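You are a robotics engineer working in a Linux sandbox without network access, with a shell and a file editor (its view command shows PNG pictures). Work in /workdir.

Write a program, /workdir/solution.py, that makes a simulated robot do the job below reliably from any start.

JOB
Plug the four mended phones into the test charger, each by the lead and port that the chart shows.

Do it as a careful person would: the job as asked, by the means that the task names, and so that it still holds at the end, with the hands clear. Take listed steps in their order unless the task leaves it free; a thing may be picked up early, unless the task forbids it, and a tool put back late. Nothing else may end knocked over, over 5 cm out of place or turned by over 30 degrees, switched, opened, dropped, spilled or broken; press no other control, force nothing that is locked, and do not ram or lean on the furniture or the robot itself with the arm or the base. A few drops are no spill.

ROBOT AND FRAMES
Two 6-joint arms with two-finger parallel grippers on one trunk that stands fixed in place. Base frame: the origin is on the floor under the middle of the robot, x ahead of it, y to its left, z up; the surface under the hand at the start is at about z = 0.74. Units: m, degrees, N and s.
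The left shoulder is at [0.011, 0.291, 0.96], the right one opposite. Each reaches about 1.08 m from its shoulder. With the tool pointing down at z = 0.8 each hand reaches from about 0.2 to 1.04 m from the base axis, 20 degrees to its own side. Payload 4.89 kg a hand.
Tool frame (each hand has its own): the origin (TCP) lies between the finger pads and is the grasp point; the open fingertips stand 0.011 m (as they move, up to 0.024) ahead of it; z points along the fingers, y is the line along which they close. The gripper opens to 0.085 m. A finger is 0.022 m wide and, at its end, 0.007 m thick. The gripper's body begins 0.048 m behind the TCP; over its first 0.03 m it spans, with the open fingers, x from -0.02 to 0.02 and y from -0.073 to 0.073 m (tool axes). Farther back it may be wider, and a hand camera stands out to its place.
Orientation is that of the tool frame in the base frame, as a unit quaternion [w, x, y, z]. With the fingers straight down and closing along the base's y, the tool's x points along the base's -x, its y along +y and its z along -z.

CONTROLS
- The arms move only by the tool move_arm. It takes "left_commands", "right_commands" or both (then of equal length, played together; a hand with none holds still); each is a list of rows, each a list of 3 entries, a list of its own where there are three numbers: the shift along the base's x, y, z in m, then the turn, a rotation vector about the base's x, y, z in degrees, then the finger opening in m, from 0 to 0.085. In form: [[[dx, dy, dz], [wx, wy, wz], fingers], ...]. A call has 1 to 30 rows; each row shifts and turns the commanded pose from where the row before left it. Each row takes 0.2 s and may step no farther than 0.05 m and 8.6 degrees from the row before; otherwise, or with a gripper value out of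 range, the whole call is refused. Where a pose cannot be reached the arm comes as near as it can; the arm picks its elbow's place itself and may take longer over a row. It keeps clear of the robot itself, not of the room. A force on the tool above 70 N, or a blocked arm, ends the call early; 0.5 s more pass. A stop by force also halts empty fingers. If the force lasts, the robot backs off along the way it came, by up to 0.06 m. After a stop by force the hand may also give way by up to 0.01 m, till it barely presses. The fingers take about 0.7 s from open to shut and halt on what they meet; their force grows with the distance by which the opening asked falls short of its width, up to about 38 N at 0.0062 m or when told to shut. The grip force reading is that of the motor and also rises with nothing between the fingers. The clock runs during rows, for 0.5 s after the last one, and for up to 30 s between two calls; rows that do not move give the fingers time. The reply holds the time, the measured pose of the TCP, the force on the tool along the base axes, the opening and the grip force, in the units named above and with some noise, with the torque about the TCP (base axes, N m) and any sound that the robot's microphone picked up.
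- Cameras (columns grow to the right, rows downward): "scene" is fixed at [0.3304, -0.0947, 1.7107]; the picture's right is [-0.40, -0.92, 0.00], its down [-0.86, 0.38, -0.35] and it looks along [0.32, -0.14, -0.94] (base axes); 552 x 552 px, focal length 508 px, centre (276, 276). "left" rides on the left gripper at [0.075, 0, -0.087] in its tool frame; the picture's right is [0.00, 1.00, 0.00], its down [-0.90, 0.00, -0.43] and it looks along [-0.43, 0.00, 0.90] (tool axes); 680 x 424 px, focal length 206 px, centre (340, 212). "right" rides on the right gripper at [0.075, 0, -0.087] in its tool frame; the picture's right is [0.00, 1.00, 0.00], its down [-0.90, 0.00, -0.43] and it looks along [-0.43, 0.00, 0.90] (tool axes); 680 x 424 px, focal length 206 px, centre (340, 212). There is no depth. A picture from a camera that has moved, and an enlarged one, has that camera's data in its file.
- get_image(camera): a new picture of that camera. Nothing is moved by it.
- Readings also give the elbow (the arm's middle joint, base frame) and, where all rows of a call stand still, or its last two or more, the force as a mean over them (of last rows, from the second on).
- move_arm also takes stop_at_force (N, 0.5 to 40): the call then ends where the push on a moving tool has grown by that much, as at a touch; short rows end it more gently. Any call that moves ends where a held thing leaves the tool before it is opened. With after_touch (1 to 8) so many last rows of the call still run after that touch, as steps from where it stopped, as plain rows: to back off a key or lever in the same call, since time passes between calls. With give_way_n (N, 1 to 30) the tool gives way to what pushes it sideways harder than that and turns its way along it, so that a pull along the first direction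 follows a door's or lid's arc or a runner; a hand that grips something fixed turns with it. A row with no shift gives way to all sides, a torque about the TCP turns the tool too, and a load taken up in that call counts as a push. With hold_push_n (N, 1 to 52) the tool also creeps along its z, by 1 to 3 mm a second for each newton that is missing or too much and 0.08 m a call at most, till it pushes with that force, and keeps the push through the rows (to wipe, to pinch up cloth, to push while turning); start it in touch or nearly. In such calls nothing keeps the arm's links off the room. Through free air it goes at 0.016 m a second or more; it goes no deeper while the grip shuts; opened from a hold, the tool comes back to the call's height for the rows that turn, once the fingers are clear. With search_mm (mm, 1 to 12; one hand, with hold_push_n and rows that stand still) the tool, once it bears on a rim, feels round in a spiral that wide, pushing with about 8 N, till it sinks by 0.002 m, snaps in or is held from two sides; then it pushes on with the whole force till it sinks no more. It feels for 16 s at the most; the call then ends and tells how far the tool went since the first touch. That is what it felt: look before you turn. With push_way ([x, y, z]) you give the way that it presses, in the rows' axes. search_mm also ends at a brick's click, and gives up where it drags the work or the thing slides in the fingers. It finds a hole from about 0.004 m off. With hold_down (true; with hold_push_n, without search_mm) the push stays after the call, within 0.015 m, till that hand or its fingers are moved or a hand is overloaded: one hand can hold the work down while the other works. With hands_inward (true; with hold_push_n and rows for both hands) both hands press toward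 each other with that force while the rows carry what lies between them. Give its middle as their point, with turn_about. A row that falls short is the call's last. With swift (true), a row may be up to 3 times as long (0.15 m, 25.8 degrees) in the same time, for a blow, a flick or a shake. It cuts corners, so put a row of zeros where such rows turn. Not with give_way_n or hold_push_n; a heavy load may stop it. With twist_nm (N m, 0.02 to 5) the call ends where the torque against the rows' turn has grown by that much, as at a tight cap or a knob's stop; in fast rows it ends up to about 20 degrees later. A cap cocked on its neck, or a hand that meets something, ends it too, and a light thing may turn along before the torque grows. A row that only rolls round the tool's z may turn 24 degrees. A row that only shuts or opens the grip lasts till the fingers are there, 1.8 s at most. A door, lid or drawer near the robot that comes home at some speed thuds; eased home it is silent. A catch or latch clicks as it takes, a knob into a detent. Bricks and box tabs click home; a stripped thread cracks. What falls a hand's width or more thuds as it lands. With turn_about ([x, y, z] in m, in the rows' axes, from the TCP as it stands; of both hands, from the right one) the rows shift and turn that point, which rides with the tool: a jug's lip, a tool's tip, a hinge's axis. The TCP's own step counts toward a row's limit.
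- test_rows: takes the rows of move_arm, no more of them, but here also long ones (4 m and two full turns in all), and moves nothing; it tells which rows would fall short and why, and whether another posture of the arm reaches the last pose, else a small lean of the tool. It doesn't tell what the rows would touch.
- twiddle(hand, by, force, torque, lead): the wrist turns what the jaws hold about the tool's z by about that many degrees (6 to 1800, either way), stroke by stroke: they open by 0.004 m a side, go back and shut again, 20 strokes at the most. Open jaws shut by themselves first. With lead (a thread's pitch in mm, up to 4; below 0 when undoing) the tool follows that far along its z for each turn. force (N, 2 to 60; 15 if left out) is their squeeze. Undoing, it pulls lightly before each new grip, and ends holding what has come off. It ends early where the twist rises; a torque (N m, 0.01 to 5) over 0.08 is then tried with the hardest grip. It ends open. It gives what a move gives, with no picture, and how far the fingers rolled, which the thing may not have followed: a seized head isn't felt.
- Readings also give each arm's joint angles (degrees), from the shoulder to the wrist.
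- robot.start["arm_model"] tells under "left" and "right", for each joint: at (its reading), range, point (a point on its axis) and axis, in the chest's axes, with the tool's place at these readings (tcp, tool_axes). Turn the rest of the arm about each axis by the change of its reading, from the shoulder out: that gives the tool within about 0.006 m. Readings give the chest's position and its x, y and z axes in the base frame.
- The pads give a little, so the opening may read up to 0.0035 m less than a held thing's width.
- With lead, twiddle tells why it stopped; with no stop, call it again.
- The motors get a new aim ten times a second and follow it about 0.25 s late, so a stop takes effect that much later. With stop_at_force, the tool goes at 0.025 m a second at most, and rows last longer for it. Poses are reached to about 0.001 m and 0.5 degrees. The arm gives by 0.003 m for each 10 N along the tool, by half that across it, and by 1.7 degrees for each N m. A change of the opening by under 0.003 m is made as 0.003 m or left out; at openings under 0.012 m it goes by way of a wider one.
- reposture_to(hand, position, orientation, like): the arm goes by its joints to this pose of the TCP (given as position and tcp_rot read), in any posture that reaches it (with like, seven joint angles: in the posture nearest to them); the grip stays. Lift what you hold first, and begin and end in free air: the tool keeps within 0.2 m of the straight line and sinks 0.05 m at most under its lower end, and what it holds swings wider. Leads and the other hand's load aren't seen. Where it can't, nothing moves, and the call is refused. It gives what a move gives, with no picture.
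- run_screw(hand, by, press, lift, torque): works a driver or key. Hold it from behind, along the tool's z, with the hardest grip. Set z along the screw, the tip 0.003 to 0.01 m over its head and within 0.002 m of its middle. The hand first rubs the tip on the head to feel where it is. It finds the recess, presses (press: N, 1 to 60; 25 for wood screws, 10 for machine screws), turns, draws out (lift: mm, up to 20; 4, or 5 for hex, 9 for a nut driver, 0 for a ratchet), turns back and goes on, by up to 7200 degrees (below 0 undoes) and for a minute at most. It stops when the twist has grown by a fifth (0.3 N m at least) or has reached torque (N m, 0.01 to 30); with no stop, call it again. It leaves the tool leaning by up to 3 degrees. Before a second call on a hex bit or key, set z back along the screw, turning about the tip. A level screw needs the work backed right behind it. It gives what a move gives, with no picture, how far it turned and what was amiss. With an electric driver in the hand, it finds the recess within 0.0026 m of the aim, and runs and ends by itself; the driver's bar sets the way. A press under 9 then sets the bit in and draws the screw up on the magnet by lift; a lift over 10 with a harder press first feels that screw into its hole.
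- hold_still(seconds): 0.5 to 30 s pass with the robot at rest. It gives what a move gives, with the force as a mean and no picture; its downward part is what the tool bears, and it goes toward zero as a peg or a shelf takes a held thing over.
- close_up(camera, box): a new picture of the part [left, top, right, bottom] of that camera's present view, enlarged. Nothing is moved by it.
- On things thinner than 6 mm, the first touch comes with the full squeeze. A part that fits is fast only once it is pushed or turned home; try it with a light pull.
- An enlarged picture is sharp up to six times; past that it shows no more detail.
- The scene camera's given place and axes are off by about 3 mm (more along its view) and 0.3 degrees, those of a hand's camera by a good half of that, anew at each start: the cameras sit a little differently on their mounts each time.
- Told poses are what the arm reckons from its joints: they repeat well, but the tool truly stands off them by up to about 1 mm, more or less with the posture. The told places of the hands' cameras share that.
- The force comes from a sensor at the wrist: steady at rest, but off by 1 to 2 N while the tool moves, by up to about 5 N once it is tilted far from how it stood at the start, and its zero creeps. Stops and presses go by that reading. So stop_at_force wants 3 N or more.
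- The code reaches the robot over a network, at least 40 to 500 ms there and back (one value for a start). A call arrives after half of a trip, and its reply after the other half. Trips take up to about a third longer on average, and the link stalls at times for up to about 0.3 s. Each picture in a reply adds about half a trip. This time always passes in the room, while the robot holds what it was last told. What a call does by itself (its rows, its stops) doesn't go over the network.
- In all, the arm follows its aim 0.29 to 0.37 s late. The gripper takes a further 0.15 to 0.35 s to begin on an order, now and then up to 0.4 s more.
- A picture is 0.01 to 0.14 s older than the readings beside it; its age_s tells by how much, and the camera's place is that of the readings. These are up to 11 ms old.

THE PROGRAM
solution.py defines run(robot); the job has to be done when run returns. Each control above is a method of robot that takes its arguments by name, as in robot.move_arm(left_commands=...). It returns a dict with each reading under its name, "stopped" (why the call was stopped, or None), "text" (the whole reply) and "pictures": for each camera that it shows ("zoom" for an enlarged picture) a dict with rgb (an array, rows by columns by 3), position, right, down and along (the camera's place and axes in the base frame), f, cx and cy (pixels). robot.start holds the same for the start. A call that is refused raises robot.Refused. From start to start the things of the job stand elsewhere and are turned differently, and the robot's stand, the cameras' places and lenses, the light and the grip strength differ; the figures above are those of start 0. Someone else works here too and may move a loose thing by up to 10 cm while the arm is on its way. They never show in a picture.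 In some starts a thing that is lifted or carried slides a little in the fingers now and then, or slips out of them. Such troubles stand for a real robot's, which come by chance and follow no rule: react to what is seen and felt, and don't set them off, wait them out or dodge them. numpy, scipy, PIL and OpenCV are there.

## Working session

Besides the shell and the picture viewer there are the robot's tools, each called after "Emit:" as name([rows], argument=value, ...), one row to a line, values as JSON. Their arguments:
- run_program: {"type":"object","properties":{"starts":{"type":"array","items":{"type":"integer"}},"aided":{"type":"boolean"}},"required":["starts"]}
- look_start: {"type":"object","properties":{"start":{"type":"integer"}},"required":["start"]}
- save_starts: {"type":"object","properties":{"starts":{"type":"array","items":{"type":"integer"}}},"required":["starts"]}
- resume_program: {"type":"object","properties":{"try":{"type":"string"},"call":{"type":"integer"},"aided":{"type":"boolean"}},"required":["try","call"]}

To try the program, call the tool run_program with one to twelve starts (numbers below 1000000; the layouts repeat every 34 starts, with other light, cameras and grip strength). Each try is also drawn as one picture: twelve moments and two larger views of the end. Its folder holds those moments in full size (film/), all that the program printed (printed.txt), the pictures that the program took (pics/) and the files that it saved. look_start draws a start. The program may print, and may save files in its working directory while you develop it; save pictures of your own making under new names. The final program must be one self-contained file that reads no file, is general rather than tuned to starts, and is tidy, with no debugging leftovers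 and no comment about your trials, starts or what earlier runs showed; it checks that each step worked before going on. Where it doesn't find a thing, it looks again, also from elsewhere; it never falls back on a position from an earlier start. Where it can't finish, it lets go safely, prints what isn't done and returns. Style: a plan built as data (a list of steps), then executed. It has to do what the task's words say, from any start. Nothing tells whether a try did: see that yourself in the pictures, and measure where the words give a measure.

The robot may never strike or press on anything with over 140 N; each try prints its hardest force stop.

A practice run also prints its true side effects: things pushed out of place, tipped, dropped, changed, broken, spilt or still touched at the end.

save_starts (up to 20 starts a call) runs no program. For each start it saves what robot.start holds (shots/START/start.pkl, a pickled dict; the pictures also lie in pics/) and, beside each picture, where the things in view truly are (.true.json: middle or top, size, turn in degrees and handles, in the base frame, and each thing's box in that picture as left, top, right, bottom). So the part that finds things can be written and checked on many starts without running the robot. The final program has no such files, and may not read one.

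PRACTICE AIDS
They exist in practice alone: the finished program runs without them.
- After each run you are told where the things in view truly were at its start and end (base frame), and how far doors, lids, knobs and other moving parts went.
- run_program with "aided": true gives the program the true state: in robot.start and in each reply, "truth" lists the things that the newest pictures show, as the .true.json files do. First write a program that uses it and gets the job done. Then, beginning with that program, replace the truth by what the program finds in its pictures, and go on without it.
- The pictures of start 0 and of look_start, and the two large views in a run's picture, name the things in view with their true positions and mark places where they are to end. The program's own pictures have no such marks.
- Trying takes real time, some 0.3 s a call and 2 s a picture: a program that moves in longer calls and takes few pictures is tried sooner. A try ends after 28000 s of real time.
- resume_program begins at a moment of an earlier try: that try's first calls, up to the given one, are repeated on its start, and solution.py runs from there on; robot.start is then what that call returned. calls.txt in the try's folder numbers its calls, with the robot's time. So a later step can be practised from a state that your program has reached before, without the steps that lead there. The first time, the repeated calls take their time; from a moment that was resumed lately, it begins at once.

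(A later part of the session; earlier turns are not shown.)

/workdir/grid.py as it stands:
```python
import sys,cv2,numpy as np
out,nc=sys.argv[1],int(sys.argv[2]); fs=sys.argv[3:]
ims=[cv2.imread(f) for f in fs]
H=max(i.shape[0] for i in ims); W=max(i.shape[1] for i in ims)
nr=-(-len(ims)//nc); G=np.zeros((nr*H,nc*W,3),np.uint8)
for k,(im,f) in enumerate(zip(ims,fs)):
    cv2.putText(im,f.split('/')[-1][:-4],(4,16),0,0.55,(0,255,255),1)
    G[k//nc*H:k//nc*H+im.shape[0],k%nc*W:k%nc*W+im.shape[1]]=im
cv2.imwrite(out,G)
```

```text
truly, at the end (base frame, m): yellow lead middle [0.614, -0.112, 0.743]; wide yellow plug middle [0.718, -0.152, 0.744], turned -122.0 degrees; slim yellow plug middle [0.671, -0.186, 0.744], turned -121.0 degrees; blue lead middle [0.658, -0.228, 0.742]; wide blue plug middle [0.762, -0.224, 0.744], turned -106.0 degrees; slim blue plug middle [0.748, -0.272, 0.744], turned -106.0 degrees; orange lead middle [0.702, -0.435, 0.742]; wide orange plug middle [0.802, -0.416, 0.744], turned -94.0 degrees; slim orange plug middle [0.798, -0.466, 0.744], turned -94.0 degrees; red lead middle [0.604, -0.079, 0.743]; wide red plug middle [0.696, -0.046, 0.744], turned -86.0 degrees; slim red plug middle [0.708, -0.103, 0.745], turned -91.0 degrees; pink phone middle [0.903, -0.174, 0.816], turned -90.0 degrees; white phone middle [0.903, -0.092, 0.816], turned -90.0 degrees; black phone middle [0.903, -0.256, 0.816], turned -90.0 degrees; green phone middle [0.903, -0.338, 0.816], turned -90.0 degrees
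go left [0.45 0.35 1.1 ] err [-0.001  -0.0002  0.0002] 0.26 J [-9.6, -16.3, 0.0, 110.1, 93.8, 89.9, -9.7] F [0.0, -0.3, -0.5] w 0.0853 None []
go right [ 0.72 -0.21  1.06] err [ 0.     -0.0012 -0.0003] 0.26 J [6.4, 26.4, 0.0, 69.3, 95.8, 90.0, 6.2] F [-0.4, -0.1, 1.0] w 0.0853 None []
go right [ 0.62 -0.2   1.1 ] err [0.0003 0.0007 0.0008] 0.37 J [14.0, 10.3, 0.0, 127.1, 206.9, 103.3, 5.2] F [-2.1, -2.0, 1.1] w 0.0853 None []
go right [ 0.8051 -0.215   1.0123] err [-0.0003 -0.0001  0.0001] 0.23 J [6.6, 27.6, 0.0, 90.2, 152.6, 93.7, 5.6] F [-1.3, -1.5, 0.7] w 0.0853 None []
go right [ 0.918  -0.215   1.0177] err [-0.0056  0.0007  0.0003] 1.99 J [4.7, 63.8, 0.0, 10.1, 75.9, 89.8, 4.5] F [0.1, -0.2, 0.9] w 0.0853 None []
go right [ 0.8864 -0.2601  1.0177] err [ 0.0004 -0.0006  0.    ] 0.59 J [1.7, 53.9, 0.0, 28.7, 82.3, 89.6, 71.8] F [0.6, -0.5, 0.9] w 0.0853 None []
go right [ 0.7599 -0.2459  0.9851] err [-0.0004 -0.     -0.0002] 0.38 J [3.9, 24.0, 0.0, 94.3, 142.9, 91.9, 143.3] F [-0.8, 0.0, 0.3] w 0.0853 None []
go right [ 0.918  -0.215   1.0177] err [-0.006  -0.0021 -0.0034] 4.01 J [4.3, 66.3, 0.0, 5.3, 72.5, 89.0, 8.1] F [-0.2, 0.1, 0.7] w 0.0853 None []
go right [ 0.8546 -0.1699  1.0177] err [-0.0004  0.0006  0.0003] 0.26 J [8.7, 43.3, 0.0, 51.3, 104.7, 91.6, -61.7] F [-0.4, 0.0, 0.7] w 0.0853 None []

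start 12: the program ran to its end; ended at 28 s after 17 calls; force stops 0; side effects: none; picture: runs/008_start12/film.png
truly, at the start (base frame, m): yellow lead middle [0.594, -0.126, 0.742]; wide yellow plug middle [0.688, -0.086, 0.744], turned -81.0 degrees; slim yellow plug middle [0.695, -0.135, 0.744], turned -81.0 degrees; blue lead middle [0.649, -0.166, 0.744]; wide blue plug middle [0.756, -0.166, 0.744], turned -115.0 degrees; slim blue plug middle [0.734, -0.211, 0.744], turned -115.0 degrees; orange lead middle [0.646, -0.398, 0.742]; wide orange plug middle [0.72, -0.328, 0.744], turned -61.0 degrees; slim orange plug middle [0.744, -0.371, 0.744], turned -61.0 degrees; red lead middle [0.634, -0.014, 0.742]; wide red plug middle [0.726, 0.029, 0.744], turned -79.0 degrees; slim red plug middle [0.736, -0.02, 0.744], turned -79.0 degrees; bridge contact middle [0.656, 0.121, 0.755], turned -90.0 degrees; minus contact middle [0.656, 0.169, 0.755], turned -90.0 degrees; plus contact middle [0.722, 0.121, 0.755], turned -90.0 degrees; bridge contact middle [0.722, 0.169, 0.755], turned -90.0 degrees
truly, at the end (base frame, m): yellow lead middle [0.594, -0.126, 0.742]; wide yellow plug middle [0.688, -0.086, 0.744], turned -81.0 degrees; slim yellow plug middle [0.695, -0.135, 0.744], turned -81.0 degrees; blue lead middle [0.649, -0.166, 0.744]; wide blue plug middle [0.756, -0.166, 0.744], turned -115.0 degrees; slim blue plug middle [0.734, -0.211, 0.744], turned -115.0 degrees; orange lead middle [0.646, -0.398, 0.742]; wide orange plug middle [0.72, -0.328, 0.744], turned -61.0 degrees; slim orange plug middle [0.744, -0.371, 0.744], turned -61.0 degrees; red lead middle [0.634, -0.014, 0.742]; wide red plug middle [0.726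, 0.029, 0.744], turned -79.0 degrees; slim red plug middle [0.736, -0.02, 0.744], turned -79.0 degrees; pink phone middle [0.903, -0.124, 0.816], turned -90.0 degrees; white phone middle [0.903, -0.042, 0.816], turned -90.0 degrees; black phone middle [0.903, -0.206, 0.816], turned -90.0 degrees; green phone middle [0.903, -0.288, 0.816], turned -90.0 degrees
go left [0.45 0.35 1.1 ] err [-0.0007 -0.0004 -0.0002] 0.26 J [-9.7, -16.3, 0.0, 110.1, 93.8, 89.8, -9.7] F [-0.3, -0.5, -0.7] w 0.0851 None []
go right [ 0.72 -0.21  1.06] err [ 0.0007  0.0001 -0.0001] 0.2 J [6.5, 26.6, 0.0, 68.8, 95.3, 90.1, 6.4] F [-0.4, -0.2, -0.4] w 0.0851 None []
go right [ 0.62 -0.2   1.1 ] err [-0.0013 -0.0005  0.0011] 0.42 J [13.6, 10.0, 0.0, 127.5, 207.2, 102.5, 4.8] F [0.8, 1.1, -1.4] w 0.0851 None []
go right [ 0.8051 -0.165   1.0123] err [ 0.0004  0.0008 -0.    ] 0.52 J [11.3, 29.9, 0.0, 86.4, 150.6, 96.9, 9.3] F [0.1, 0.1, -0.8] w 0.0851 None []
go right [ 0.918  -0.165   1.0177] err [-0.0097 -0.001  -0.001 ] 3.23 J [8.0, 67.3, 0.0, 3.5, 74.0, 90.2, 8.0] F [-0.4, -0.2, -0.1] w 0.0851 None []
go right [ 0.8864 -0.2101  1.0177] err [0.0004 0.0001 0.0005] 0.26 J [5.2, 57.1, 0.0, 22.8, 79.8, 89.8, 75.0] F [0.3, 0.1, 0.0] w 0.0851 None []
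go right [ 0.7599 -0.1959  0.9851] err [-0.0005 -0.0004  0.0003] 0.23 J [8.4, 25.8, 0.0, 91.5, 141.8, 93.5, 147.7] F [0.3, 0.0, -0.3] w 0.0851 None []
go right [ 0.918  -0.165   1.0177] err [-0.0135 -0.0024 -0.0038] 11.45 J [7.3, 68.4, 0.0, 1.3, 71.3, 87.9, 18.5] F [-0.3, -0.4, 0.1] w 0.0851 None []
go right [ 0.8546 -0.1199  1.0177] err [-0.0003 -0.0009  0.0003] 0.23 J [12.2, 46.5, 0.0, 45.3, 101.6, 92.1, -57.9] F [0.3, -0.5, -0.3] w 0.0851 None []

start 15: the program ran to its end; ended at 31 s after 17 calls; force stops 0; side effects: none; picture: runs/008_start15/film.png
truly, at the start (base frame, m): yellow lead middle [0.609, -0.111, 0.742]; wide yellow plug middle [0.709, -0.09, 0.744], turned -93.0 degrees; slim yellow plug middle [0.706, -0.14, 0.744], turned -93.0 degrees; blue lead middle [0.652, -0.255, 0.743]; wide blue plug middle [0.747, -0.213, 0.744], turned -80.0 degrees; slim blue plug middle [0.752, -0.263, 0.745], turned -79.0 degrees; orange lead middle [0.697, -0.293, 0.742]; wide orange plug middle [0.798, -0.305, 0.744], turned -112.0 degrees; slim orange plug middle [0.78, -0.352, 0.744], turned -112.0 degrees; red lead middle [0.772, 0.037, 0.742]; wide red plug middle [0.875, 0.026, 0.744], turned -113.0 degrees; slim red plug middle [0.855, -0.02, 0.744], turned -113.0 degrees; bridge contact middle [0.656, 0.121, 0.755], turned -90.0 degrees; minus contact middle [0.656, 0.169, 0.755], turned -90.0 degrees; plus contact middle [0.722, 0.121, 0.755], turned -90.0 degrees; bridge contact middle [0.722, 0.169, 0.755], turned -90.0 degrees
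truly, at the end (base frame, m): yellow lead middle [0.609, -0.111, 0.742]; wide yellow plug middle [0.709, -0.09, 0.744], turned -93.0 degrees; slim yellow plug middle [0.706, -0.14, 0.744], turned -93.0 degrees; blue lead middle [0.652, -0.255, 0.743]; wide blue plug middle [0.747, -0.213, 0.744], turned -80.0 degrees; slim blue plug middle [0.752, -0.263, 0.745], turned -79.0 degrees; orange lead middle [0.697, -0.293, 0.742]; wide orange plug middle [0.798, -0.305, 0.744], turned -112.0 degrees; slim orange plug middle [0.78, -0.352, 0.744], turned -112.0 degrees; red lead middle [0.772, 0.037, 0.742]; wide red plug middle [0.875, 0.026, 0.744], turned -113.0 degrees; slim red plug middle [0.855, -0.02, 0.744], turned -113.0 degrees; pink phone middle [0.903, -0.124, 0.816], turned -90.0 degrees; white phone middle [0.903, -0.042, 0.816], turned -90.0 degrees; black phone middle [0.903, -0.206, 0.816], turned -90.0 degrees; charge test chart middle [1.091, -0.107, 0.933], turned -79.0 degrees
go left [0.45 0.35 1.1 ] err [ 0.     -0.0004  0.    ] 0.28 J [-9.7, -16.2, 0.0, 110.1, 93.9, 89.8, -9.7] F [-0.1, 0.0, -0.3] w 0.0853 None []
go right [ 0.72 -0.21  1.06] err [-0.0003 -0.0008  0.0003] 0.16 J [6.4, 26.4, 0.0, 69.2, 95.5, 89.9, 6.4] F [0.2, 0.4, 0.2] w 0.0853 None []
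go right [ 0.62 -0.2   1.1 ] err [ 0.0006  0.0009 -0.0012] 0.11 J [14.0, 10.5, 0.0, 127.2, 207.0, 103.1, 4.8] F [1.4, -1.1, -2.1] w 0.0853 None []
go right [ 0.8051 -0.165   1.0123] err [0.0001 0.0002 0.0009] 0.16 J [11.1, 29.7, 0.0, 86.7, 151.0, 96.5, 9.2] F [-0.1, -0.6, -0.4] w 0.0853 None []
go right [ 0.918  -0.165   1.0177] err [-0.0101 -0.0006 -0.001 ] 3.34 J [8.1, 66.1, 0.0, 5.9, 75.3, 90.3, 8.3] F [-0.4, -0.3, -0.1] w 0.0853 None []
go right [ 0.8864 -0.2101  1.0177] err [-0.0002  0.0005 -0.0001] 0.45 J [5.3, 57.2, 0.0, 22.6, 79.6, 90.3, 75.0] F [0.3, 0.3, -0.5] w 0.0853 None []
go right [ 0.7599 -0.1959  0.9851] err [ 0.0003 -0.0001 -0.0003] 0.55 J [8.4, 25.8, 0.0, 91.9, 142.9, 93.5, 147.6] F [0.6, -0.5, -0.1] w 0.0853 None []
go right [ 0.918  -0.165   1.0177] err [-0.0129 -0.0028 -0.0036] 11.52 J [7.2, 66.9, 0.0, 4.5, 73.2, 87.8, 18.4] F [-0.4, -0.2, 0.6] w 0.0853 None []
go right [ 0.8546 -0.1199  1.0177] err [-0.0004  0.0008 -0.0007] 0.51 J [12.4, 46.4, 0.0, 45.9, 102.3, 92.5, -58.0] F [0.5, -0.5, 0.1] w 0.0853 None []

start 20: the program ran to its end; ended at 31 s after 17 calls; force stops 0; side effects: none; picture: runs/008_start20/film.png
truly, at the start (base frame, m): yellow lead middle [0.623, -0.134, 0.742]; wide yellow plug middle [0.724, -0.131, 0.744], turned -103.0 degrees; slim yellow plug middle [0.713, -0.18, 0.744], turned -103.0 degrees; blue lead middle [0.629, -0.223, 0.742]; wide blue plug middle [0.728, -0.248, 0.744], turned -118.0 degrees; slim blue plug middle [0.704, -0.292, 0.744], turned -118.0 degrees; orange lead middle [0.66, -0.325, 0.742]; wide orange plug middle [0.762, -0.341, 0.744], turned -118.0 degrees; slim orange plug middle [0.739, -0.385, 0.744], turned -118.0 degrees; red lead middle [0.76, -0.016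, 0.742]; wide red plug middle [0.862, -0.008, 0.744], turned -100.0 degrees; slim red plug middle [0.853, -0.057, 0.744], turned -100.0 degrees; bridge contact middle [0.656, 0.071, 0.755], turned -90.0 degrees; minus contact middle [0.656, 0.119, 0.755], turned -90.0 degrees; plus contact middle [0.722, 0.071, 0.755], turned -90.0 degrees; bridge contact middle [0.722, 0.119, 0.755], turned -90.0 degrees
truly, at the end (base frame, m): yellow lead middle [0.623, -0.134, 0.742]; wide yellow plug middle [0.724, -0.131, 0.744], turned -103.0 degrees; slim yellow plug middle [0.713, -0.18, 0.744], turned -103.0 degrees; blue lead middle [0.629, -0.223, 0.742]; wide blue plug middle [0.728, -0.248, 0.744], turned -118.0 degrees; slim blue plug middle [0.704, -0.292, 0.744], turned -118.0 degrees; orange lead middle [0.66, -0.325, 0.742]; wide orange plug middle [0.762, -0.341, 0.744], turned -118.0 degrees; slim orange plug middle [0.739, -0.385, 0.744], turned -118.0 degrees; red lead middle [0.76, -0.016, 0.742]; wide red plug middle [0.862, -0.008, 0.744], turned -100.0 degrees; slim red plug middle [0.853, -0.057, 0.744], turned -100.0 degrees; pink phone middle [0.903, -0.174, 0.816], turned -90.0 degrees; white phone middle [0.903, -0.092, 0.816], turned -90.0 degrees; black phone middle [0.903, -0.256, 0.816], turned -90.0 degrees; charge test chart middle [1.089, -0.164, 0.933], turned -81.0 degrees
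go left [0.45 0.35 1.1 ] err [-0.0004 -0.0001 -0.0005] 0.41 J [-9.8, -16.4, 0.0, 110.2, 94.0, 89.7, -9.9] F [0.2, -0.5, -0.6] w 0.0852 None []
go right [ 0.72 -0.21  1.06] err [-0.0004  0.0006 -0.0002] 0.16 J [6.5, 26.5, 0.0, 69.1, 95.5, 90.0, 6.5] F [-0.3, -0.4, -0.1] w 0.0852 None []
go right [ 0.62 -0.2   1.1 ] err [-0.0002 -0.0008  0.0008] 0.23 J [13.8, 10.2, 0.0, 127.3, 207.1, 103.1, 4.7] F [2.6, -0.1, -0.9] w 0.0852 None []
go right [ 0.8051 -0.215   1.0123] err [-0.0002 -0.0005  0.0006] 0.61 J [6.4, 27.4, 0.0, 90.5, 152.9, 93.2, 5.4] F [0.5, -0.1, -0.4] w 0.0852 None []
go right [ 0.918  -0.215   1.0177] err [-0.0048 -0.0005 -0.0001] 1.95 J [4.7, 64.9, 0.0, 7.9, 74.7, 90.2, 4.8] F [-0.3, -0.5, 0.4] w 0.0852 None []
go right [ 0.8864 -0.2601  1.0177] err [-0.0006  0.0003 -0.0002] 0.44 J [1.7, 53.5, 0.0, 29.6, 83.0, 89.7, 71.3] F [-0.2, 0.0, 0.2] w 0.0852 None []
go right [ 0.7599 -0.2459  0.9851] err [-0.0001  0.0003  0.0007] 0.13 J [3.8, 23.8, 0.0, 94.4, 143.2, 91.6, 143.6] F [1.2, -0.4, -0.8] w 0.0852 None []
go right [ 0.918  -0.215   1.0177] err [-0.0068 -0.0014 -0.0024] 5.59 J [4.4, 67.1, 0.0, 3.4, 71.2, 89.3, 10.0] F [0.0, -0.4, -0.2] w 0.0852 None []
go right [ 0.8546 -0.1699  1.0177] err [-0.0012 -0.      0.0004] 0.38 J [8.7, 43.3, 0.0, 51.2, 104.3, 91.4, -61.2] F [0.6, -0.8, -0.3] w 0.0852 None []

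start 21: the program ran to its end; ended at 29 s after 17 calls; force stops 0; side effects: none; picture: runs/008_start21/film.png
truly, at the start (base frame, m): yellow lead middle [0.674, -0.26, 0.742]; wide yellow plug middle [0.764, -0.212, 0.744], turned -76.0 degrees; slim yellow plug middle [0.776, -0.261, 0.744], turned -76.0 degrees; blue lead middle [0.658, -0.379, 0.742]; wide blue plug middle [0.75, -0.336, 0.744], turned -79.0 degrees; slim blue plug middle [0.76, -0.385, 0.744], turned -79.0 degrees; orange lead middle [0.611, -0.461, 0.743]; wide orange plug middle [0.684, -0.39, 0.745], turned -60.0 degrees; slim orange plug middle [0.709, -0.434, 0.744], turned -60.0 degrees; red lead middle [0.612, -0.047, 0.742]; wide red plug middle [0.714, -0.052, 0.744], turned -109.0 degrees; slim red plug middle [0.698, -0.099, 0.744], turned -109.0 degrees; bridge contact middle [0.656, 0.021, 0.755], turned -90.0 degrees; minus contact middle [0.656, 0.069, 0.755], turned -90.0 degrees; plus contact middle [0.722, 0.021, 0.755], turned -90.0 degrees; bridge contact middle [0.722, 0.069, 0.755], turned -90.0 degrees
truly, at the end (base frame, m): yellow lead middle [0.674, -0.26, 0.742]; wide yellow plug middle [0.764, -0.212, 0.744], turned -76.0 degrees; slim yellow plug middle [0.776, -0.261, 0.744], turned -76.0 degrees; blue lead middle [0.658, -0.379, 0.742]; wide blue plug middle [0.75, -0.336, 0.744], turned -79.0 degrees; slim blue plug middle [0.76, -0.385, 0.744], turned -79.0 degrees; orange lead middle [0.611, -0.461, 0.743]; wide orange plug middle [0.684, -0.39, 0.745], turned -60.0 degrees; slim orange plug middle [0.709, -0.434, 0.744], turned -60.0 degrees; red lead middle [0.612, -0.047, 0.742]; wide red plug middle [0.714, -0.052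, 0.744], turned -109.0 degrees; slim red plug middle [0.698, -0.099, 0.744], turned -109.0 degrees; pink phone middle [0.903, -0.224, 0.816], turned -90.0 degrees; white phone middle [0.903, -0.142, 0.816], turned -90.0 degrees; black phone middle [0.903, -0.306, 0.816], turned -90.0 degrees; charge test chart middle [1.093, -0.21, 0.933], turned -84.0 degrees
go left [0.45 0.35 1.1 ] err [-0.0003  0.0001  0.0002] 0.26 J [-9.7, -16.3, 0.0, 110.1, 93.9, 89.8, -9.6] F [-0.6, -0.1, -0.5] w 0.0851 None []
go right [ 0.72 -0.21  1.06] err [-0.0009  0.001  -0.0003] 0.28 J [6.6, 26.5, 0.0, 69.1, 95.4, 90.1, 6.6] F [-0.9, 0.1, -0.1] w 0.0851 None []
go right [ 0.62 -0.2   1.1 ] err [ 0.0006 -0.0011  0.0007] 0.21 J [13.6, 10.2, 0.0, 127.3, 207.2, 102.8, 4.8] F [-2.0, 9.7, 2.3] w 0.0851 None []
go right [ 0.8051 -0.265   1.0123] err [-0.0007  0.0004  0.0006] 0.23 J [2.0, 25.8, 0.0, 92.9, 153.5, 91.0, 1.6] F [-1.3, 4.1, 1.9] w 0.0851 None []
go right [ 0.918  -0.265   1.0177] err [0.0007 0.0002 0.0007] 0.46 J [1.4, 67.6, 0.0, 1.9, 70.0, 90.0, 1.4] F [-1.3, -0.2, -0.1] w 0.0851 None []
go right [ 0.8864 -0.3101  1.0177] err [-0.0002  0.     -0.0017] 0.17 J [-1.7, 51.5, 0.0, 33.6, 85.0, 89.8, 68.4] F [-0.5, -0.2, -0.2] w 0.0851 None []
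go right [ 0.7599 -0.2959  0.9851] err [ 0.0005 -0.      0.0005] 0.39 J [-1.0, 22.4, 0.0, 96.8, 144.5, 89.5, 139.4] F [-0.5, 2.5, 1.5] w 0.0851 None []
go right [ 0.918  -0.265   1.0177] err [ 0.0004 -0.0002  0.0007] 0.65 J [1.4, 67.7, 0.0, 1.6, 69.8, 90.0, 1.0] F [-0.9, 0.2, 0.6] w 0.0851 None []
go right [ 0.8546 -0.2199  1.0177] err [ 0.0003 -0.0004 -0.001 ] 0.4 J [5.0, 41.1, 0.0, 55.1, 106.1, 91.1, -64.8] F [-0.5, 0.3, 0.6] w 0.0851 None []

start 24: the program ran to its end; ended at 26 s after 17 calls; force stops 0; side effects: none; picture: runs/008_start24/film.png
truly, at the start (base frame, m): yellow lead middle [0.521, -0.124, 0.743]; wide yellow plug middle [0.619, -0.096, 0.744], turned -89.0 degrees; slim yellow plug middle [0.62, -0.146, 0.745], turned -88.0 degrees; blue lead middle [0.564, -0.17, 0.743]; wide blue plug middle [0.66, -0.205, 0.744], turned -125.0 degrees; slim blue plug middle [0.631, -0.246, 0.744], turned -124.0 degrees; orange lead middle [0.664, -0.454, 0.742]; wide orange plug middle [0.737, -0.383, 0.744], turned -60.0 degrees; slim orange plug middle [0.762, -0.426, 0.744], turned -60.0 degrees; red lead middle [0.559, 0.01, 0.742]; wide red plug middle [0.66, 0.019, 0.744], turned -100.0 degrees; slim red plug middle [0.651, -0.031, 0.744], turned -100.0 degrees; bridge contact middle [0.556, 0.121, 0.755], turned -90.0 degrees; plus contact middle [0.622, 0.121, 0.755], turned -90.0 degrees; minus contact middle [0.556, 0.169, 0.755], turned -90.0 degrees; heat sensor middle [0.686, 0.115, 0.755], turned -90.0 degrees
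truly, at the end (base frame, m): yellow lead middle [0.521, -0.124, 0.743]; wide yellow plug middle [0.619, -0.096, 0.744], turned -89.0 degrees; slim yellow plug middle [0.62, -0.146, 0.745], turned -88.0 degrees; blue lead middle [0.564, -0.17, 0.743]; wide blue plug middle [0.66, -0.205, 0.744], turned -125.0 degrees; slim blue plug middle [0.631, -0.246, 0.744], turned -124.0 degrees; orange lead middle [0.664, -0.454, 0.742]; wide orange plug middle [0.737, -0.383, 0.744], turned -60.0 degrees; slim orange plug middle [0.762, -0.426, 0.744], turned -60.0 degrees; red lead middle [0.559, 0.01, 0.742]; wide red plug middle [0.66, 0.019, 0.744], turned -100.0 degrees; slim red plug middle [0.651, -0.031, 0.744], turned -100.0 degrees; pink phone middle [0.803, -0.124, 0.816], turned -90.0 degrees; white phone middle [0.803, -0.042, 0.816], turned -90.0 degrees; black phone middle [0.803, -0.206, 0.816], turned -90.0 degrees; charge test chart middle [0.968, -0.16, 0.933], turned -94.0 degrees
go left [0.45 0.35 1.1 ] err [-0.0003 -0.0005 -0.0002] 0.26 J [-9.7, -16.2, 0.0, 110.1, 93.9, 89.8, -9.7] F [0.5, -0.2, 0.3] w 0.0853 None []
go right [ 0.72 -0.21  1.06] err [-0.0002 -0.0002  0.0006] 0.16 J [6.5, 26.4, 0.0, 69.1, 95.4, 90.0, 6.5] F [0.4, 0.3, 0.0] w 0.0853 None []
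go right [ 0.62 -0.2   1.1 ] err [-0.0007 -0.0002  0.0001] 0.43 J [13.6, 10.0, 0.0, 127.5, 206.9, 102.5, 4.6] F [1.0, 0.2, -0.6] w 0.0853 None []
go right [ 0.7051 -0.165   1.0123] err [ 0.0002 -0.0001  0.0002] 0.62 J [13.3, 18.8, 0.0, 103.5, 156.9, 98.1, 11.2] F [-0.3, 0.6, -0.3] w 0.0853 None []
go right [ 0.818  -0.165   1.0177] err [-0.0001 -0.0006 -0.001 ] 0.5 J [8.8, 44.3, 0.0, 46.4, 90.4, 89.7, 8.7] F [-0.3, 0.6, -0.4] w 0.0853 None []
go right [ 0.7864 -0.2101  1.0177] err [0.0001 0.0005 0.0001] 0.26 J [5.9, 36.8, 0.0, 59.1, 95.9, 89.9, 75.7] F [0.3, 0.5, 0.1] w 0.0853 None []
go right [ 0.6599 -0.1959  0.9851] err [-0.      0.0002 -0.0005] 0.56 J [10.1, 14.6, 0.0, 107.3, 146.1, 94.4, 149.4] F [-0.3, 0.2, -0.1] w 0.0853 None []
go right [ 0.818  -0.165   1.0177] err [-0.0005  0.0006 -0.0005] 0.47 J [9.0, 44.5, 0.0, 46.0, 90.1, 89.9, 8.9] F [0.1, -0.1, -0.3] w 0.0853 None []
go right [ 0.7546 -0.1199  1.0177] err [ 0.0003 -0.0013  0.0005] 0.22 J [13.8, 31.7, 0.0, 70.4, 111.9, 92.3, -56.3] F [0.2, 0.4, -0.6] w 0.0853 None []

start 28: the program ran to its end; ended at 30 s after 17 calls; force stops 0; side effects: none; picture: runs/008_start28/film.png
truly, at the start (base frame, m): yellow lead middle [0.561, -0.186, 0.742]; wide yellow plug middle [0.661, -0.208, 0.744], turned -117.0 degrees; slim yellow plug middle [0.638, -0.252, 0.744], turned -117.0 degrees; blue lead middle [0.541, -0.374, 0.742]; wide blue plug middle [0.629, -0.324, 0.744], turned -75.0 degrees; slim blue plug middle [0.642, -0.372, 0.744], turned -75.0 degrees; orange lead middle [0.614, -0.42, 0.744]; wide orange plug middle [0.717, -0.426, 0.744], turned -111.0 degrees; slim orange plug middle [0.7, -0.473, 0.744], turned -111.0 degrees; red lead middle [0.671, -0.049, 0.742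]; wide red plug middle [0.778, -0.049, 0.744], turned -120.0 degrees; slim red plug middle [0.752, -0.092, 0.744], turned -120.0 degrees; bridge contact middle [0.556, 0.021, 0.755], turned -90.0 degrees; minus contact middle [0.556, 0.069, 0.755], turned -90.0 degrees; plus contact middle [0.622, 0.021, 0.755], turned -90.0 degrees; bridge contact middle [0.622, 0.069, 0.755], turned -90.0 degrees
truly, at the end (base frame, m): yellow lead middle [0.561, -0.186, 0.742]; wide yellow plug middle [0.661, -0.208, 0.744], turned -117.0 degrees; slim yellow plug middle [0.638, -0.252, 0.744], turned -117.0 degrees; blue lead middle [0.541, -0.374, 0.742]; wide blue plug middle [0.629, -0.324, 0.744], turned -75.0 degrees; slim blue plug middle [0.642, -0.372, 0.744], turned -75.0 degrees; orange lead middle [0.614, -0.42, 0.744]; wide orange plug middle [0.717, -0.426, 0.744], turned -111.0 degrees; slim orange plug middle [0.7, -0.473, 0.744], turned -111.0 degrees; red lead middle [0.671, -0.049, 0.742]; wide red plug middle [0.778, -0.049, 0.744], turned -120.0 degrees; slim red plug middle [0.752, -0.092, 0.744], turned -120.0 degrees; pink phone middle [0.803, -0.224, 0.816], turned -90.0 degrees; white phone middle [0.803, -0.142, 0.816], turned -90.0 degrees; black phone middle [0.803, -0.306, 0.816], turned -90.0 degrees; charge test chart middle [0.95, -0.228, 0.933], turned -95.0 degrees
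go left [0.45 0.35 1.1 ] err [-0.0013  0.0003  0.0003] 0.16 J [-9.8, -16.5, 0.0, 110.2, 93.9, 89.8, -9.8] F [-0.5, -0.2, -0.3] w 0.0853 None []
go right [ 0.72 -0.21  1.06] err [-0.0005  0.0001 -0.0006] 0.11 J [6.5, 26.4, 0.0, 69.3, 95.6, 90.0, 6.5] F [-0.4, 0.3, -0.4] w 0.0853 None []
go right [ 0.62 -0.2   1.1 ] err [-0.0007 -0.0004  0.0002] 0.23 J [14.0, 10.3, 0.0, 127.3, 207.2, 103.3, 4.7] F [-3.9, -0.7, 0.4] w 0.0853 None []
go right [ 0.7051 -0.265   1.0123] err [ 0.0006 -0.     -0.0003] 0.23 J [2.3, 14.3, 0.0, 109.6, 159.0, 91.1, 2.0] F [-1.6, -0.7, 0.3] w 0.0853 None []
go right [ 0.818  -0.265   1.0177] err [ 0.      0.0003 -0.0006] 0.16 J [1.6, 39.6, 0.0, 54.6, 94.3, 90.0, 1.7] F [0.3, -0.1, -0.5] w 0.0853 None []
go right [ 0.7864 -0.3101  1.0177] err [0.0001 0.0003 0.0005] 0.16 J [-1.9, 33.4, 0.0, 64.6, 98.1, 90.0, 68.0] F [0.1, -0.4, -0.4] w 0.0853 None []
go right [ 0.6599 -0.2959  0.9851] err [-0.0003 -0.0001  0.0011] 0.56 J [-1.3, 10.3, 0.0, 113.0, 148.4, 89.1, 139.0] F [-1.0, -0.5, 0.2] w 0.0853 None []
go right [ 0.818  -0.265   1.0177] err [ 0.0001  0.0004 -0.0024] 0.2 J [1.6, 39.5, 0.0, 54.9, 94.6, 90.1, 1.5] F [-0.1, -0.8, -0.2] w 0.0853 None []
go right [ 0.7546 -0.2199  1.0177] err [-0.0002 -0.      0.0007] 0.29 J [5.7, 26.9, 0.0, 77.8, 114.4, 90.9, -64.7] F [-0.3, 0.1, 0.2] w 0.0853 None []

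start 31: the program ran to its end; ended at 30 s after 17 calls; force stops 0; side effects: none; picture: runs/008_start31/film.png
truly, at the start (base frame, m): yellow lead middle [0.638, -0.065, 0.742]; wide yellow plug middle [0.739, -0.07, 0.744], turned -105.0 degrees; slim yellow plug middle [0.725, -0.117, 0.744], turned -107.0 degrees; blue lead middle [0.604, -0.211, 0.742]; wide blue plug middle [0.706, -0.212, 0.744], turned -105.0 degrees; slim blue plug middle [0.693, -0.261, 0.744], turned -105.0 degrees; orange lead middle [0.731, -0.42, 0.742]; wide orange plug middle [0.817, -0.366, 0.744], turned -72.0 degrees; slim orange plug middle [0.832, -0.413, 0.744], turned -72.0 degrees; red lead middle [0.588, -0.001, 0.743]; wide red plug middle [0.689, 0.033, 0.744], turned -80.0 degrees; slim red plug middle [0.677, 0.009, 0.744], turned -68.0 degrees; minus contact middle [0.656, 0.169, 0.755], turned -90.0 degrees; bridge contact middle [0.656, 0.121, 0.755], turned -90.0 degrees; bridge contact middle [0.722, 0.169, 0.755], turned -90.0 degrees; plus contact middle [0.722, 0.121, 0.755], turned -90.0 degrees
truly, at the end (base frame, m): yellow lead middle [0.638, -0.065, 0.742]; wide yellow plug middle [0.739, -0.07, 0.744], turned -105.0 degrees; slim yellow plug middle [0.725, -0.117, 0.744], turned -107.0 degrees; blue lead middle [0.604, -0.211, 0.742]; wide blue plug middle [0.706, -0.212, 0.744], turned -105.0 degrees; slim blue plug middle [0.693, -0.261, 0.744], turned -105.0 degrees; orange lead middle [0.731, -0.42, 0.742]; wide orange plug middle [0.817, -0.366, 0.744], turned -72.0 degrees; slim orange plug middle [0.832, -0.413, 0.744], turned -72.0 degrees; red lead middle [0.588, -0.001, 0.743]; wide red plug middle [0.689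, 0.033, 0.744], turned -80.0 degrees; slim red plug middle [0.677, 0.009, 0.744], turned -68.0 degrees; pink phone middle [0.903, -0.124, 0.816], turned -90.0 degrees; white phone middle [0.903, -0.042, 0.816], turned -90.0 degrees; black phone middle [0.903, -0.206, 0.816], turned -90.0 degrees; green phone middle [0.903, -0.288, 0.816], turned -90.0 degrees
go left [0.45 0.35 1.1 ] err [-0.0009 -0.0002  0.0002] 0.32 J [-9.8, -16.4, 0.0, 110.2, 93.9, 89.7, -9.7] F [0.1, 0.0, 0.0] w 0.0853 None []
go right [ 0.72 -0.21  1.06] err [0.0001 0.0009 0.    ] 0.16 J [6.6, 26.5, 0.0, 69.1, 95.5, 90.0, 6.6] F [0.4, 0.2, 0.5] w 0.0853 None []
go right [ 0.62 -0.2   1.1 ] err [-0.0007 -0.0009 -0.0009] 0.52 J [13.4, 10.1, 0.0, 127.6, 207.1, 102.2, 4.8] F [2.0, 1.5, 2.0] w 0.0853 None []
go right [ 0.8051 -0.165   1.0123] err [0.0008 0.0004 0.0004] 0.45 J [11.2, 29.9, 0.0, 86.6, 151.0, 96.8, 9.3] F [1.4, 1.1, 0.9] w 0.0853 None []
go right [ 0.918  -0.165   1.0177] err [-0.0101 -0.0005 -0.0013] 3.33 J [8.1, 65.6, 0.0, 7.0, 75.9, 90.3, 7.9] F [0.4, 0.4, 0.3] w 0.0853 None []
go right [ 0.8864 -0.2101  1.0177] err [-0.0001 -0.0005  0.0002] 0.52 J [5.2, 57.5, 0.0, 21.8, 78.8, 89.9, 75.0] F [0.1, 0.5, 0.0] w 0.0853 None []
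go right [ 0.7599 -0.1959  0.9851] err [0.0002 0.0001 0.    ] 0.32 J [8.5, 25.9, 0.0, 91.4, 142.0, 93.8, 147.9] F [0.8, 0.7, 1.1] w 0.0853 None []
go right [ 0.918  -0.165   1.0177] err [-0.0131 -0.0026 -0.0035] 11.49 J [7.3, 68.2, 0.0, 1.7, 71.6, 87.9, 18.5] F [0.0, -0.1, 0.7] w 0.0853 None []
go right [ 0.8546 -0.1199  1.0177] err [-0.0013 -0.0001  0.0002] 0.23 J [12.2, 46.3, 0.0, 45.8, 102.0, 92.2, -58.1] F [0.6, 0.2, 0.7] w 0.0853 None []

start 32: the program ran to its end; ended at 32 s after 17 calls; force stops 0; side effects: none; picture: runs/008_start32/film.png
truly, at the start (base frame, m): yellow lead middle [0.624, -0.078, 0.744]; wide yellow plug middle [0.719, -0.094, 0.744], turned -121.0 degrees; slim yellow plug middle [0.695, -0.166, 0.744], turned -130.0 degrees; blue lead middle [0.657, -0.152, 0.742]; wide blue plug middle [0.753, -0.132, 0.744], turned -100.0 degrees; slim blue plug middle [0.758, -0.189, 0.744], turned -95.0 degrees; orange lead middle [0.689, -0.358, 0.742]; wide orange plug middle [0.787, -0.331, 0.744], turned -89.0 degrees; slim orange plug middle [0.788, -0.381, 0.744], turned -89.0 degrees; red lead middle [0.595, -0.018, 0.743]; wide red plug middle [0.692, 0.017, 0.744], turned -85.0 degrees; slim red plug middle [0.694, -0.032, 0.745], turned -84.0 degrees; bridge contact middle [0.656, 0.121, 0.755], turned -90.0 degrees; minus contact middle [0.656, 0.169, 0.755], turned -90.0 degrees; plus contact middle [0.722, 0.121, 0.755], turned -90.0 degrees; bridge contact middle [0.722, 0.169, 0.755], turned -90.0 degrees
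truly, at the end (base frame, m): yellow lead middle [0.624, -0.078, 0.744]; wide yellow plug middle [0.719, -0.094, 0.744], turned -121.0 degrees; slim yellow plug middle [0.695, -0.166, 0.744], turned -130.0 degrees; blue lead middle [0.657, -0.152, 0.742]; wide blue plug middle [0.753, -0.132, 0.744], turned -100.0 degrees; slim blue plug middle [0.758, -0.189, 0.744], turned -95.0 degrees; orange lead middle [0.689, -0.358, 0.742]; wide orange plug middle [0.787, -0.331, 0.744], turned -89.0 degrees; slim orange plug middle [0.788, -0.381, 0.744], turned -89.0 degrees; red lead middle [0.595, -0.018, 0.743]; wide red plug middle [0.692, 0.017, 0.744], turned -85.0 degrees; slim red plug middle [0.694, -0.032, 0.745], turned -84.0 degrees; pink phone middle [0.903, -0.124, 0.816], turned -90.0 degrees; white phone middle [0.903, -0.042, 0.816], turned -90.0 degrees; black phone middle [0.903, -0.206, 0.816], turned -90.0 degrees; charge test chart middle [1.058, -0.089, 0.933], turned -95.0 degrees
go left [0.45 0.35 1.1 ] err [-0.0007  0.0001 -0.0002] 0.26 J [-9.8, -16.4, 0.0, 110.2, 93.8, 89.7, -9.8] F [0.6, -0.2, 0.2] w 0.0851 None []
go right [ 0.72 -0.21  1.06] err [-0.0005  0.0007 -0.0001] 0.16 J [6.6, 26.5, 0.0, 69.1, 95.5, 90.1, 6.6] F [-0.4, 0.0, 0.0] w 0.0851 None []
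go right [ 0.62 -0.2   1.1 ] err [-0.001  -0.0009  0.0013] 0.55 J [13.6, 10.1, 0.0, 127.6, 207.5, 102.5, 4.4] F [1.9, -0.5, 2.1] w 0.0851 None []
go right [ 0.8051 -0.165   1.0123] err [ 0.0009 -0.0001 -0.    ] 0.47 J [11.1, 29.8, 0.0, 86.4, 150.4, 96.6, 9.4] F [1.1, -1.0, 1.2] w 0.0851 None []
go right [ 0.918  -0.165   1.0177] err [-0.0099 -0.0002 -0.0009] 3.23 J [8.2, 68.1, 0.0, 1.9, 73.1, 90.7, 8.2] F [-0.4, -0.3, 0.2] w 0.0851 None []
go right [ 0.8864 -0.2101  1.0177] err [-0.0005  0.      0.0006] 0.35 J [5.1, 56.3, 0.0, 24.3, 80.9, 89.7, 75.2] F [0.5, 0.4, -0.6] w 0.0851 None []
go right [ 0.7599 -0.1959  0.9851] err [-0.     -0.0004  0.0004] 0.22 J [8.5, 25.8, 0.0, 91.6, 142.3, 93.7, 147.7] F [1.0, -0.7, 0.8] w 0.0851 None []
go right [ 0.918  -0.165   1.0177] err [-0.0124 -0.0034 -0.0033] 10.95 J [7.2, 67.1, 0.0, 3.9, 73.0, 87.9, 17.8] F [0.2, -0.5, -0.1] w 0.0851 None []
go right [ 0.8546 -0.1199  1.0177] err [ 0.0001  0.0007 -0.    ] 0.32 J [12.3, 46.5, 0.0, 45.5, 102.0, 92.3, -58.1] F [0.6, -0.3, 0.0] w 0.0851 None []
```

```bash
cd /workdir; python3 grid.py tmp/g.png 2 runs/008_start21/{over,chart,cal0,cal1,cal2,cal3}.png
```

```text
(no output)
```

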